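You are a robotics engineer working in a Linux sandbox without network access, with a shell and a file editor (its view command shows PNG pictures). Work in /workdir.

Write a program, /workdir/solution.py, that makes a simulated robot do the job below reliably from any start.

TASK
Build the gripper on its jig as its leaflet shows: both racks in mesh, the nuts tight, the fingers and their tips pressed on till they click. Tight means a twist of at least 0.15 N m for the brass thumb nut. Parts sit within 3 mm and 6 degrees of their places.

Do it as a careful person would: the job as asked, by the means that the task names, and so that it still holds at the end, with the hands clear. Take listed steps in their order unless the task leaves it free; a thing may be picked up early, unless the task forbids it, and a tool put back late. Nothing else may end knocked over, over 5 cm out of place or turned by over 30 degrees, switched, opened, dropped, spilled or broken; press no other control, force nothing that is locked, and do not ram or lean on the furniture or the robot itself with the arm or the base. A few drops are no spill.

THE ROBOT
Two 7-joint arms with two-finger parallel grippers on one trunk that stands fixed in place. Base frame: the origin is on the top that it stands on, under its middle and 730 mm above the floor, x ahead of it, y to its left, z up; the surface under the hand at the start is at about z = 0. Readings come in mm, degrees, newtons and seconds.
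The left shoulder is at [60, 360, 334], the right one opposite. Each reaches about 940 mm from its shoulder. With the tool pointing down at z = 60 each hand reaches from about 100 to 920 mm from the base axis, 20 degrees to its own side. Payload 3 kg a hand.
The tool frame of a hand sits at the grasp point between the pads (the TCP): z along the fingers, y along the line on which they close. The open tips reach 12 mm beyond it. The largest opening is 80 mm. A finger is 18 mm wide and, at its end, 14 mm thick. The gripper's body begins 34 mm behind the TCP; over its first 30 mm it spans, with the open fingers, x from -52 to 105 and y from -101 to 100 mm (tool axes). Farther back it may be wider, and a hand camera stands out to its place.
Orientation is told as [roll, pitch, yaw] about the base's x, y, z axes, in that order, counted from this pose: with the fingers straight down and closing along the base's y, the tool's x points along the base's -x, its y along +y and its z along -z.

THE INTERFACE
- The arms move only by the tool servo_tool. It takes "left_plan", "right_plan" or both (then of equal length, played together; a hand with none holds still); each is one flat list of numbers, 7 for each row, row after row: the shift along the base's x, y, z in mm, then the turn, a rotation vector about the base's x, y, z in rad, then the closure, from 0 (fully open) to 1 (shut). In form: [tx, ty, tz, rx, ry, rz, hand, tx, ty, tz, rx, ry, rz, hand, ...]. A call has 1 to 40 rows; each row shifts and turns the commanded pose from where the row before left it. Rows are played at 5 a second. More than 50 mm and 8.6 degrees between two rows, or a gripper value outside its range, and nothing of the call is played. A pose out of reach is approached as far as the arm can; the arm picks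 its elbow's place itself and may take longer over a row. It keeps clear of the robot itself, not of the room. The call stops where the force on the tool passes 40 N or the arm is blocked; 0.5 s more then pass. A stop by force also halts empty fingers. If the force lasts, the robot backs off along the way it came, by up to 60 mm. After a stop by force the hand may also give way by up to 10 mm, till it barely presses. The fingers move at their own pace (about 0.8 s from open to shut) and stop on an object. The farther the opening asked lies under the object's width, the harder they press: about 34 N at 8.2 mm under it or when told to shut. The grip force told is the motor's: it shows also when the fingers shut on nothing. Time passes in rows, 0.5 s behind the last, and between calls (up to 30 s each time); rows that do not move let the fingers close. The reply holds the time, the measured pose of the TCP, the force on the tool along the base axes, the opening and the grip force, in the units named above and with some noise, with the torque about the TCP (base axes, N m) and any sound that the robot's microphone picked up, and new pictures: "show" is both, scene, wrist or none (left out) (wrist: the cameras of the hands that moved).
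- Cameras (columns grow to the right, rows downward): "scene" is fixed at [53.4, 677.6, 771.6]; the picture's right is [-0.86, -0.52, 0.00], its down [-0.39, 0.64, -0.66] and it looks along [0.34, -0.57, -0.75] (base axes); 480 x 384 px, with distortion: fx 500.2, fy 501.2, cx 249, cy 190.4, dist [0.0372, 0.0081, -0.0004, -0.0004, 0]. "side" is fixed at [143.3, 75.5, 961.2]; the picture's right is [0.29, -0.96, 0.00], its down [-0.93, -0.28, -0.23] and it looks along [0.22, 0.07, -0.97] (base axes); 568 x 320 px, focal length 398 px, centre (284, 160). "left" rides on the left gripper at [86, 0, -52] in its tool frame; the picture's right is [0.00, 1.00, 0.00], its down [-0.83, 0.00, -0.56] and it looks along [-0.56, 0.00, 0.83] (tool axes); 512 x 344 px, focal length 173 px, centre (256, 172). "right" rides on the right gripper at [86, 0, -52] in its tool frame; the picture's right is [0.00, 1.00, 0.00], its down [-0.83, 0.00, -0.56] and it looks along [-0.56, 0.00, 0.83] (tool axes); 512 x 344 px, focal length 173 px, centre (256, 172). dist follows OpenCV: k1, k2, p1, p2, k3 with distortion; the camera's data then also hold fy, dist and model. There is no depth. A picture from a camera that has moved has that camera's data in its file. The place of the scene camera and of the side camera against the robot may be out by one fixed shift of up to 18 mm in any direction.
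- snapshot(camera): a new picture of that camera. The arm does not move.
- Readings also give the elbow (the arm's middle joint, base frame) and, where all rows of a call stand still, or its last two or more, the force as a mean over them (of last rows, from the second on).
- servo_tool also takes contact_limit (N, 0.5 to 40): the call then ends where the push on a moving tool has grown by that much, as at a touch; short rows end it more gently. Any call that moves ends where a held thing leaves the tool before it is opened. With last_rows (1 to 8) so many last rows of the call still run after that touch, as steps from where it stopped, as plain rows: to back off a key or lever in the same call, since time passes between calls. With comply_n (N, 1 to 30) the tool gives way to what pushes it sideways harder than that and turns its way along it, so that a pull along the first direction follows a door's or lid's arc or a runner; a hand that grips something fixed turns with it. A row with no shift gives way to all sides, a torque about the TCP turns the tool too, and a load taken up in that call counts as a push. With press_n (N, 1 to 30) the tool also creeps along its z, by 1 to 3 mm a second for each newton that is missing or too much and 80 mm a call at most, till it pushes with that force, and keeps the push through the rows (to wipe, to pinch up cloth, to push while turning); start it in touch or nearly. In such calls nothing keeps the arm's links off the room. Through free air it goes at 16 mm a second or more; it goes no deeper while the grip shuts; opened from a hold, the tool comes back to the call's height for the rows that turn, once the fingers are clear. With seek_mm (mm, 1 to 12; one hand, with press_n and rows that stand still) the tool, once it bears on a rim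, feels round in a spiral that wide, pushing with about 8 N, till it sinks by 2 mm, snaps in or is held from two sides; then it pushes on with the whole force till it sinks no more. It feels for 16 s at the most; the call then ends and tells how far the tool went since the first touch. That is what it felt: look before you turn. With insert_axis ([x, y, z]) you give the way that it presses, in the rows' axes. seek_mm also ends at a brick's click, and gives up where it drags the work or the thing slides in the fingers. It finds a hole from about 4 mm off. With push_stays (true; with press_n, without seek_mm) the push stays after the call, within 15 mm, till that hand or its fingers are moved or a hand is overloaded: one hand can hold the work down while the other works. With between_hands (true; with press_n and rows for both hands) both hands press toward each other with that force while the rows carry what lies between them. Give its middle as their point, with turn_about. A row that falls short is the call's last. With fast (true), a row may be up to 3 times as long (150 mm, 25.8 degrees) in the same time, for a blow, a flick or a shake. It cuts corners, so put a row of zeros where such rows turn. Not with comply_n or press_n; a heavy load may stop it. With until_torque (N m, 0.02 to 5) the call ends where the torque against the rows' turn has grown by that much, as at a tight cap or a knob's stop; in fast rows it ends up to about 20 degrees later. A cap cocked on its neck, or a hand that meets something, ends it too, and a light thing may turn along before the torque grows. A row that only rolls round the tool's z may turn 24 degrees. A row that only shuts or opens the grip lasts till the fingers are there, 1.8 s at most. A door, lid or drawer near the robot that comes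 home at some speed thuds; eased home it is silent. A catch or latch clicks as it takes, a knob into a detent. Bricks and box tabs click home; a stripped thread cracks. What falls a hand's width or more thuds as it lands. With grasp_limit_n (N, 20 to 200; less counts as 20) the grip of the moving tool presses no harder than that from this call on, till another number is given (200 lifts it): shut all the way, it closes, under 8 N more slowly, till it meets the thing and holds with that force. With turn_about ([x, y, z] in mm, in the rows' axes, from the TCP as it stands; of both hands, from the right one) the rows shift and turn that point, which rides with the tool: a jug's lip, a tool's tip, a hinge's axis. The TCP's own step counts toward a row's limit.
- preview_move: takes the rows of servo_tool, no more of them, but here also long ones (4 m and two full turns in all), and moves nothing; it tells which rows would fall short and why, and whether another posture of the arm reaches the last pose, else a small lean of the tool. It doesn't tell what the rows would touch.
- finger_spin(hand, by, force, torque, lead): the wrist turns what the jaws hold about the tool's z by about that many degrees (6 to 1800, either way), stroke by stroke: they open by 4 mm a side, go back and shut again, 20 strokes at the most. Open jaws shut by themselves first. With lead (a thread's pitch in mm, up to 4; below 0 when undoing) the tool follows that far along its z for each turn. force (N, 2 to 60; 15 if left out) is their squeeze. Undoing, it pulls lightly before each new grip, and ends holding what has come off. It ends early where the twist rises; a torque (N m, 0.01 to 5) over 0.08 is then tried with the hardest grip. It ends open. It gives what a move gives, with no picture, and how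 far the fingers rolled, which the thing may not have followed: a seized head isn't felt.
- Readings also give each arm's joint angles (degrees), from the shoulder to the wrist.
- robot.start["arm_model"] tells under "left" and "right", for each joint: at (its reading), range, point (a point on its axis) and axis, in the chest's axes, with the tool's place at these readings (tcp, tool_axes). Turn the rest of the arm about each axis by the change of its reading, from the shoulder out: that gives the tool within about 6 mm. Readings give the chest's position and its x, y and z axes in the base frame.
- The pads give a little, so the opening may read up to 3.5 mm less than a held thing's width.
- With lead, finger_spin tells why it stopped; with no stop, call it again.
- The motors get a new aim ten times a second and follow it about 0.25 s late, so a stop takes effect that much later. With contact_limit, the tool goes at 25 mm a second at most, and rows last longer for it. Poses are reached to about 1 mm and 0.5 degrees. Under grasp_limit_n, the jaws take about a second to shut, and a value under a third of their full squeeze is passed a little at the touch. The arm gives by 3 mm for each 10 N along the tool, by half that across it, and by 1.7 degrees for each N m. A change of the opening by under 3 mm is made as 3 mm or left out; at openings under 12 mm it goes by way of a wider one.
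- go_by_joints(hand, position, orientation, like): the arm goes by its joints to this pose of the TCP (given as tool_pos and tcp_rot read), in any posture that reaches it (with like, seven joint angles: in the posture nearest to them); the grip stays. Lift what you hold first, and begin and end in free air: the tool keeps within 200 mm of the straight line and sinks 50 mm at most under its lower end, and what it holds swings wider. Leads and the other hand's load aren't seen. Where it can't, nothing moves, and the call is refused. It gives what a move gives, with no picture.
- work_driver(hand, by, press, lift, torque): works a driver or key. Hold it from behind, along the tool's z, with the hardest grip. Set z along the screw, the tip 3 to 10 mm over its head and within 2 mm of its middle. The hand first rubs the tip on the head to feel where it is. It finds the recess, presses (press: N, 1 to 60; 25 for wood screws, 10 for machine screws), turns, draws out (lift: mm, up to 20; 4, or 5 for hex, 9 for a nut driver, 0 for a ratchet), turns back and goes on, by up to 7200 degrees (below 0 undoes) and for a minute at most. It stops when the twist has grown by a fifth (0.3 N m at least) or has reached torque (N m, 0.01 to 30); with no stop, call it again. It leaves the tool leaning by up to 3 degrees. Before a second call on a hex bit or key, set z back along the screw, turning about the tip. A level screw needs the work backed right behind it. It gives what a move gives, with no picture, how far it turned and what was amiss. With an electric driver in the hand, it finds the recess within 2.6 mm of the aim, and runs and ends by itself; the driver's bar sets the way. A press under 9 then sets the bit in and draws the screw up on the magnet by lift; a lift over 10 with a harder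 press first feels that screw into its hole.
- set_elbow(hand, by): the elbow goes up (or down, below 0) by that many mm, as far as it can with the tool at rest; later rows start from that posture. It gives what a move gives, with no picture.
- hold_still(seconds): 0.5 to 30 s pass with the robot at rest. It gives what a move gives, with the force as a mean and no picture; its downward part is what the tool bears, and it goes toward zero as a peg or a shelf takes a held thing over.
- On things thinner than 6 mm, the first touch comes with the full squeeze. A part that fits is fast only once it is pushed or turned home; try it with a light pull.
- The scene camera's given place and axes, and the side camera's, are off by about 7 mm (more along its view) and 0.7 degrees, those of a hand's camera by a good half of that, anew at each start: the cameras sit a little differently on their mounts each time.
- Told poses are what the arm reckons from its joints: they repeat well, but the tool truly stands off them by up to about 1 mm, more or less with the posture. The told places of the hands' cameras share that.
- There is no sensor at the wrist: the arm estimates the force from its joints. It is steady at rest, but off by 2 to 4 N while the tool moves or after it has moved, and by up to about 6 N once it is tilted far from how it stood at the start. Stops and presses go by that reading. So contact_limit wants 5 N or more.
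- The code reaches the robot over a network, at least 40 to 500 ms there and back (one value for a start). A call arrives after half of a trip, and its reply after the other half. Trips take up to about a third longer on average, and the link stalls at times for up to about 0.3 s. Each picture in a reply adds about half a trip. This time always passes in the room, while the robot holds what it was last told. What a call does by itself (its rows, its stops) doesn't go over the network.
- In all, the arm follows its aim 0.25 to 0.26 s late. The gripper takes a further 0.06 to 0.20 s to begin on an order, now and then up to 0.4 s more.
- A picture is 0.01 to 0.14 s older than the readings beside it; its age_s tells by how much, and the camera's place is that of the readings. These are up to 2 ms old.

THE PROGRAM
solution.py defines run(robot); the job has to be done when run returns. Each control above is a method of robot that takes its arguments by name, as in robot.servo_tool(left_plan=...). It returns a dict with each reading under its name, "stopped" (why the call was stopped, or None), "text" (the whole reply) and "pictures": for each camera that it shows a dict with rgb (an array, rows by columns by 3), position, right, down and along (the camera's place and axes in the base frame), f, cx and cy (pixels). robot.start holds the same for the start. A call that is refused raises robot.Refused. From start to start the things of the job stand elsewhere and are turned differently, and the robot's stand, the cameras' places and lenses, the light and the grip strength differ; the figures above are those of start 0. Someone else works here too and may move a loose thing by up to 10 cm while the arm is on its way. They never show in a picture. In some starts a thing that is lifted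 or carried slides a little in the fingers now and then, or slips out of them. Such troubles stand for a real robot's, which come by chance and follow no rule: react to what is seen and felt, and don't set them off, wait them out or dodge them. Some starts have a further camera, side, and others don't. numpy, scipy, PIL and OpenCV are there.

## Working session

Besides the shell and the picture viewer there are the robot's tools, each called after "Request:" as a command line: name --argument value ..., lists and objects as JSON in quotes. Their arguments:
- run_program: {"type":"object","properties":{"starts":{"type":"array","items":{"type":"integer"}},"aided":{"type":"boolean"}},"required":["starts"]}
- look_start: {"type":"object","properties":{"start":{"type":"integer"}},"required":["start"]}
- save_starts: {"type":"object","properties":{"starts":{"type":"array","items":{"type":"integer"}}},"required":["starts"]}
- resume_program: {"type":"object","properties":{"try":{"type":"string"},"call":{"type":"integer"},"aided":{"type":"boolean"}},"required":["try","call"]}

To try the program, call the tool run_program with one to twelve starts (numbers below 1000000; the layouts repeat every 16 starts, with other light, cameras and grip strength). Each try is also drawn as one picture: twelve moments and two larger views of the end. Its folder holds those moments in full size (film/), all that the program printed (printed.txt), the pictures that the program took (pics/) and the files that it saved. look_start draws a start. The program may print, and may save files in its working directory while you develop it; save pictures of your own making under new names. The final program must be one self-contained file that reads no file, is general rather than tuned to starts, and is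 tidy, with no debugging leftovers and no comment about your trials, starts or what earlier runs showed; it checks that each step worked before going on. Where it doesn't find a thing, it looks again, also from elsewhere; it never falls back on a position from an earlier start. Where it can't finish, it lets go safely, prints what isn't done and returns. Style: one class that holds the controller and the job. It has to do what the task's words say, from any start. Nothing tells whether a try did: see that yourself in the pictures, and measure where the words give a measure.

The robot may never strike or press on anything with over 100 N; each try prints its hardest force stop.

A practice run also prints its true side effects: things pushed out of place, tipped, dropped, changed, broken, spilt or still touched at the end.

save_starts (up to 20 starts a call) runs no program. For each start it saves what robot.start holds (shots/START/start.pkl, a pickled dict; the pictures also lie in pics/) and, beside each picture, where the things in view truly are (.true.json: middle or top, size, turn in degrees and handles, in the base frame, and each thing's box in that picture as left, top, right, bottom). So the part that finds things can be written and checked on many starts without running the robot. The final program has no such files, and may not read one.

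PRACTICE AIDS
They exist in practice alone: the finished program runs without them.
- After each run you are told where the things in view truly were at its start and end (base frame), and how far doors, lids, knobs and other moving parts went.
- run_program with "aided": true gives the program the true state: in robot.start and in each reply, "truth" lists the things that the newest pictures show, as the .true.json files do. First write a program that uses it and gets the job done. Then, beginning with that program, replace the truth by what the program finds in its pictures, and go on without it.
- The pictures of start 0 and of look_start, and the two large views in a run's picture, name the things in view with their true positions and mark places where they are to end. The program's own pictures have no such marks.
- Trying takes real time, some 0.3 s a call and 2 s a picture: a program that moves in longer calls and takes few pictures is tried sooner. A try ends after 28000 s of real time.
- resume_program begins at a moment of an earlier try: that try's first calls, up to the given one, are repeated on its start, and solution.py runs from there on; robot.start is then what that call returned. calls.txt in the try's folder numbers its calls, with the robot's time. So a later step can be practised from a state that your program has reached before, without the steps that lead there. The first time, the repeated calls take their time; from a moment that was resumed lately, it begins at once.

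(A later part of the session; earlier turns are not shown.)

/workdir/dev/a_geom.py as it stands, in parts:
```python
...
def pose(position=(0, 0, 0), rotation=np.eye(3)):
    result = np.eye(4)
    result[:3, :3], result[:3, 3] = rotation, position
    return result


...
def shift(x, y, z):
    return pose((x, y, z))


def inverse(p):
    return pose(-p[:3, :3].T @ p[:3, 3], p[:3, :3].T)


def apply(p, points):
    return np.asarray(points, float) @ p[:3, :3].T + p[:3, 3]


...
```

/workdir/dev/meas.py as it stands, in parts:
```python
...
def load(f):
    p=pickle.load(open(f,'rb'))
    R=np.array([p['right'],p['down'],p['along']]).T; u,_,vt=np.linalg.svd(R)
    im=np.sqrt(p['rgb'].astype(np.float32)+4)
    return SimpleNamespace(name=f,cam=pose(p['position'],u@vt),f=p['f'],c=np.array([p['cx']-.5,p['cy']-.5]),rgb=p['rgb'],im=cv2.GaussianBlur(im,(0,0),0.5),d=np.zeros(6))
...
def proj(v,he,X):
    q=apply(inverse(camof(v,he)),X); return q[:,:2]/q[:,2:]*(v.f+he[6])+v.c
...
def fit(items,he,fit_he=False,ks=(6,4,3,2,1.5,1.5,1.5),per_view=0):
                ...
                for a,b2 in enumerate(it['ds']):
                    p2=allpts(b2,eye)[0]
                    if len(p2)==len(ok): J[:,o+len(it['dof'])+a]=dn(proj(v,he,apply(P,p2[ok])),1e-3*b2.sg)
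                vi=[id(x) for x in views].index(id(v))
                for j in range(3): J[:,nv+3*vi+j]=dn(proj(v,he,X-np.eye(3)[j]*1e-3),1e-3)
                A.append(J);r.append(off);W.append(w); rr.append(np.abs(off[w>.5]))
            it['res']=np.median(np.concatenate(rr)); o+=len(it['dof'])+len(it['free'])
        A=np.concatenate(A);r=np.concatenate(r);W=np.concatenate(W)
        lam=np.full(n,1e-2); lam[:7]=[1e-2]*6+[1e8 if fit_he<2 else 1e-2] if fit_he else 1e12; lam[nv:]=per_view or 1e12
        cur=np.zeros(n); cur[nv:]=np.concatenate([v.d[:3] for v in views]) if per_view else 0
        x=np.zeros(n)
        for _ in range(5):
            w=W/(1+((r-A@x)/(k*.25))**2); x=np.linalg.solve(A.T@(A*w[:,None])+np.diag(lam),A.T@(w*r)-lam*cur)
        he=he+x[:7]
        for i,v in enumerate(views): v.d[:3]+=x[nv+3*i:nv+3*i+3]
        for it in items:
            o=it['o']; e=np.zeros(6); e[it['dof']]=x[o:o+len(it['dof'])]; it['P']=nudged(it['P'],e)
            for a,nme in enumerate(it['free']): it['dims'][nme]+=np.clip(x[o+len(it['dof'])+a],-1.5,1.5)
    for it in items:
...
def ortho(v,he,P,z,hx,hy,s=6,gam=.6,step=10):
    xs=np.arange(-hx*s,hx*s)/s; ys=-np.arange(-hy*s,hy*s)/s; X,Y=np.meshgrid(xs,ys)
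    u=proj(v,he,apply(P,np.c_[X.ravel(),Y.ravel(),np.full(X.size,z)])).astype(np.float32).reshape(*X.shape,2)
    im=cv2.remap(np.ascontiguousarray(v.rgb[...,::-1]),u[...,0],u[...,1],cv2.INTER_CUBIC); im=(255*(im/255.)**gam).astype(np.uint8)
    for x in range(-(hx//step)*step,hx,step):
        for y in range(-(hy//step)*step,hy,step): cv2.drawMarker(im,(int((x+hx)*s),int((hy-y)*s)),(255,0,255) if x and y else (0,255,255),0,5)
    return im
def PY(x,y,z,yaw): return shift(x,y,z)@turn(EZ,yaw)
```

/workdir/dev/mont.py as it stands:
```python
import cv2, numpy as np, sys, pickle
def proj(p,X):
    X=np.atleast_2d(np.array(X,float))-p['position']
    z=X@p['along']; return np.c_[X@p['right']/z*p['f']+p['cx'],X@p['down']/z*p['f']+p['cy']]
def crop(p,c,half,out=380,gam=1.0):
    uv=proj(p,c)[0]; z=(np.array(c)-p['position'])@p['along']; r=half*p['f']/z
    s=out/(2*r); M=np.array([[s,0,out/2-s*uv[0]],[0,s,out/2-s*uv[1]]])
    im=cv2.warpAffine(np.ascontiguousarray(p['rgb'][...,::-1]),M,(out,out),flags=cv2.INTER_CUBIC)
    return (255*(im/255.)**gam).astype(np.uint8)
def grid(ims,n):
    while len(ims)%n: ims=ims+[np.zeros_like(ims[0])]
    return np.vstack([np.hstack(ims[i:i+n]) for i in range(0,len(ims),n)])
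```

View /workdir/v/a.png

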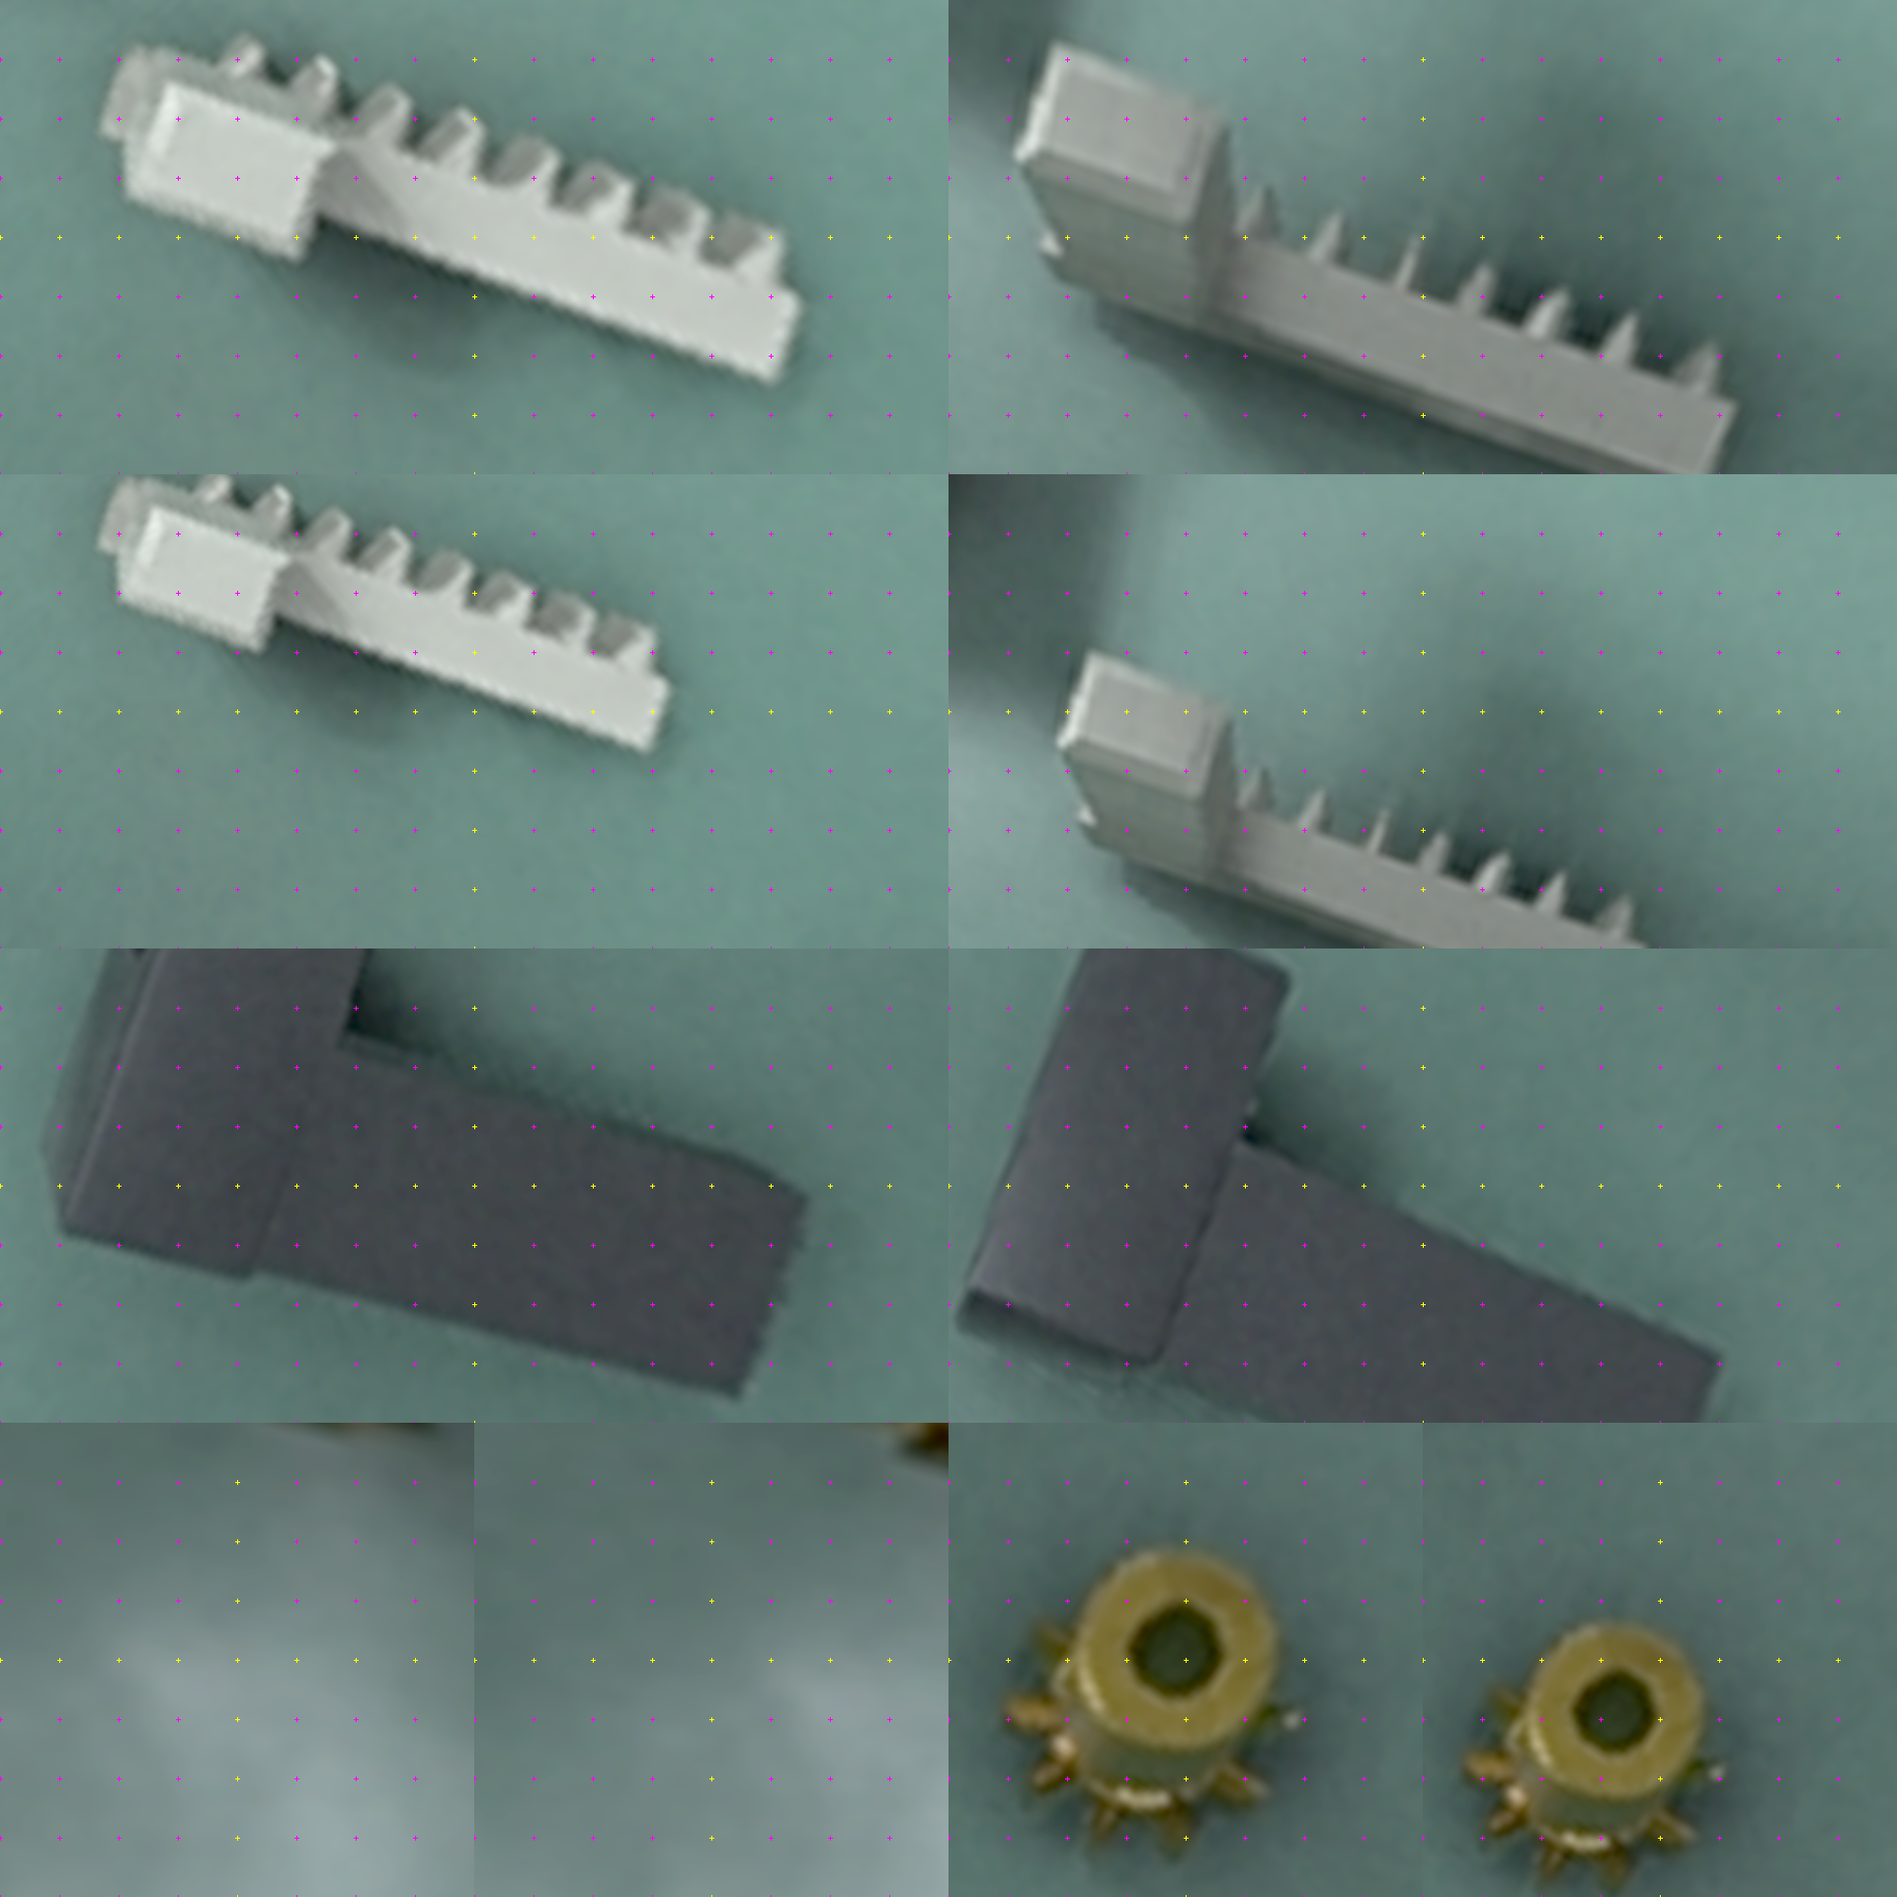

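```bash
cd /workdir/dev; sed -i 's/lam\[:7\]=\[1e-2\]\*6+\[1e8 if fit_he<2 else 1e-2\]/lam[:7]=[1.]*3+[3e5]*3+[1e8 if fit_he<2 else 1e-2]/; s/        x=np.zeros(n)$/        x=np.zeros(n); cur[:7]=he*bool(fit_he)/' meas.py; cat > m4.py <<'E'
from mods import *
def lv(s,c):
    p=pickle.load(open(f'/workdir/shots/{s}/start.pkl','rb'))['pictures'][c]; pickle.dump(p,open('/tmp/t.pkl','wb')); return load('/tmp/t.pkl')
he=np.zeros(7)
ims=[]
for s,c,z in((2,'side',0),(10,'side',0),(5,'scene',0),(7,'scene',0),(8,'scene',0),(9,'side',0)):
    im=ortho(lv(s,c),he,PY(0,0,0,-90)@shift(-100,100,0),z,400,270,1,step=50,gam=.7); ims.append(cv2.resize(im,None,fx=.8,fy=.8))
cv2.imwrite('/workdir/v/a.png',grid(ims,3))
for s in range(16):
    d=pickle.load(open(f'/workdir/shots/{s}/start.pkl','rb')); print(s,d['arm_model']['left']['point'][0],d['arm_model']['right']['point'][0],d['left_joint angles'],d['right_joint angles'])
E
python3 m4.py
```

```text
0 [60.0, 360.0, 0.0] [60.0, -360.0, 0.0] [-16.3, -24.2, -0.4, 145.5, -0.2, 58.7, -16.5] [32.6, 31.5, 4.0, 80.9, -2.3, 67.6, 36.7]
1 [60.0, 360.0, 0.0] [60.0, -360.0, 0.0] [3.7, -24.0, -0.1, 136.8, -0.1, 67.2, 3.6] [25.0, 8.7, 4.5, 111.0, -0.8, 60.3, 29.8]
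2 [60.0, 360.0, 0.0] [60.0, -360.0, 0.0] [3.3, -22.4, 3.1, 147.6, 1.4, 54.8, 5.2] [11.5, 10.8, 6.0, 109.1, -1.3, 60.1, 18.1]
3 [60.0, 360.0, 0.0] [60.0, -360.0, 0.0] [-10.8, -17.9, -0.2, 136.5, -0.1, 61.4, -11.0] [28.2, 1.8, 4.5, 113.8, -0.1, 64.4, 32.8]
4 [60.0, 360.0, 0.0] [60.0, -360.0, 0.0] [1.5, -14.6, 1.6, 143.7, 0.6, 50.9, 2.8] [3.2, -4.0, 26.9, 124.5, 2.1, 59.1, 29.0]
5 [60.0, 360.0, 0.0] [60.0, -360.0, 0.0] [-7.8, -41.2, -2.6, 148.4, -1.8, 72.7, -9.2] [26.7, 7.4, 5.0, 113.1, -0.8, 59.5, 32.0]
6 [60.0, 360.0, 0.0] [60.0, -360.0, 0.0] [4.7, -23.2, 1.2, 142.3, 0.5, 60.9, 5.5] [9.1, 7.2, 5.5, 104.8, -0.7, 68.1, 14.8]
7 [60.0, 360.0, 0.0] [60.0, -360.0, 0.0] [-23.1, -28.7, -2.6, 139.3, -1.4, 69.3, -25.0] [33.3, 20.9, 4.7, 97.2, -2.0, 62.0, 38.6]
8 [60.0, 360.0, 0.0] [60.0, -360.0, 0.0] [44.1, -29.9, -28.7, 147.3, -16.0, 60.4, 26.9] [25.9, 7.1, 5.1, 110.4, -0.7, 62.5, 31.3]
9 [60.0, 360.0, 0.0] [60.0, -360.0, 0.0] [-21.2, -27.8, -2.4, 140.5, -1.2, 67.3, -22.9] [37.5, 2.9, 4.4, 111.3, -0.3, 66.0, 42.0]
10 [60.0, 360.0, 0.0] [60.0, -360.0, 0.0] [5.8, -16.2, 5.1, 133.7, 1.6, 62.5, 9.9] [18.1, 13.1, 4.4, 100.4, -1.1, 66.6, 22.8]
11 [60.0, 360.0, 0.0] [60.0, -360.0, 0.0] [7.1, -10.9, 6.0, 129.6, 1.3, 61.3, 12.3] [11.0, -13.4, 5.4, 128.6, 1.4, 64.7, 15.8]
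12 [60.0, 360.0, 0.0] [60.0, -360.0, 0.0] [-10.8, -18.1, 0.2, 139.5, 0.1, 58.6, -10.6] [32.5, -2.8, 5.4, 117.2, 0.3, 65.5, 37.8]
13 [60.0, 360.0, 0.0] [60.0, -360.0, 0.0] [-22.8, -28.6, -2.1, 142.5, -1.1, 66.1, -24.4] [-1.3, 29.2, 55.0, 98.7, -25.9, 65.9, 61.2]
14 [60.0, 360.0, 0.0] [60.0, -360.0, 0.0] [-10.4, -10.4, 2.5, 138.5, 0.6, 51.8, -8.4] [27.2, 8.5, 5.3, 114.5, -1.0, 57.1, 33.0]
15 [60.0, 360.0, 0.0] [60.0, -360.0, 0.0] [0.7, -34.1, 0.2, 149.1, 0.1, 65.0, 0.8] [35.3, 17.6, 4.2, 100.0, -1.4, 62.4, 39.9]
```

View /workdir/v/a.png

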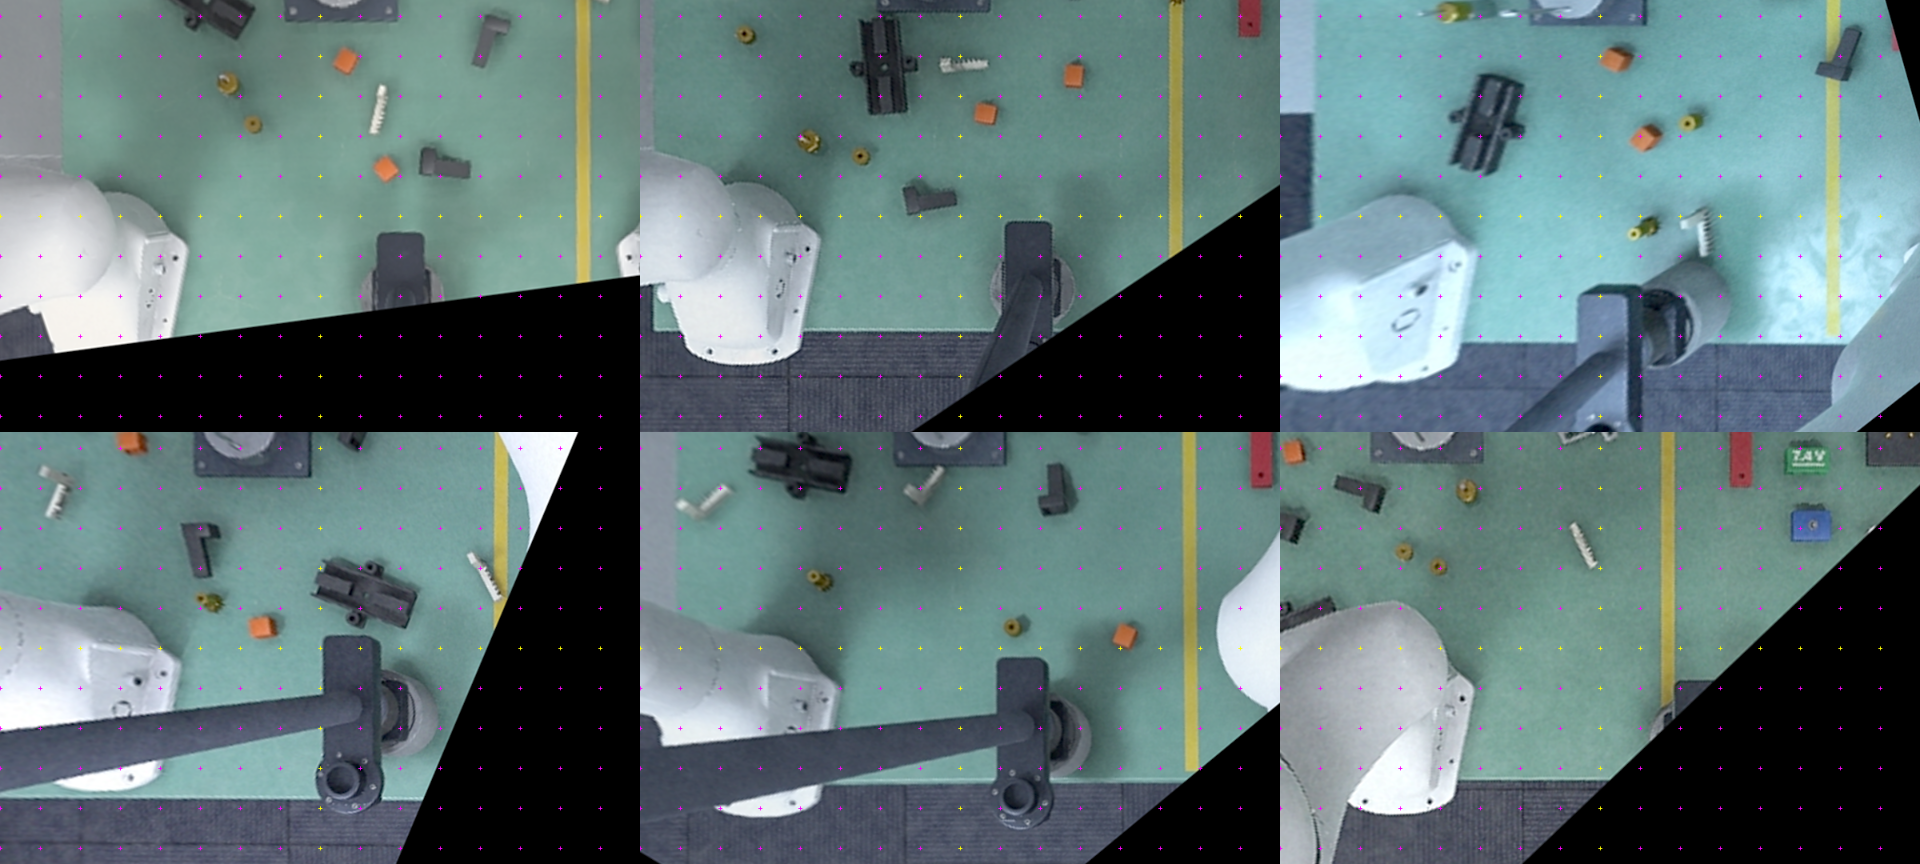

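```bash
cd /workdir/dev; cat > m5.py <<'E'
from mods import *
ims=[]
for g,w in(('0',80),('0.4',48),('0.75',20),('1.0',0)):
    v=load(f'/workdir/runs/005_start0/g{g}.pkl')
    T=v.cam@inverse(pose([86,0,-52],np.array([[0,1,0],[-.8253,0,-.5646],[-.5646,0,.8253]]).T))
    im=cv2.resize(np.ascontiguousarray(v.rgb[130:,46:466,::-1]),None,fx=2.25,fy=2.25,interpolation=cv2.INTER_CUBIC); im=(255*(im/255.)**.6).astype(np.uint8)
    for s in(-1,1):
        for bx in (box(-9,9,w/2,w/2+14,-8,12),box(-10.5,10.5,w/2+6,w/2+27,-42,-14)):
            for a,b in bx.edges:
                u=(proj(v,np.zeros(7),apply(T,np.array([a,b])*[1,s,1]))-[46,130]+.5)*2.25
                if s>0: cv2.line(im,tuple(u[0].astype(int).tolist()),tuple(u[1].astype(int).tolist()),(255,0,255),1)
    ims.append(im)
cv2.imwrite('/workdir/v/a.png',grid(ims,2))
E
python3 m5.py
```

```text
(no output)
```

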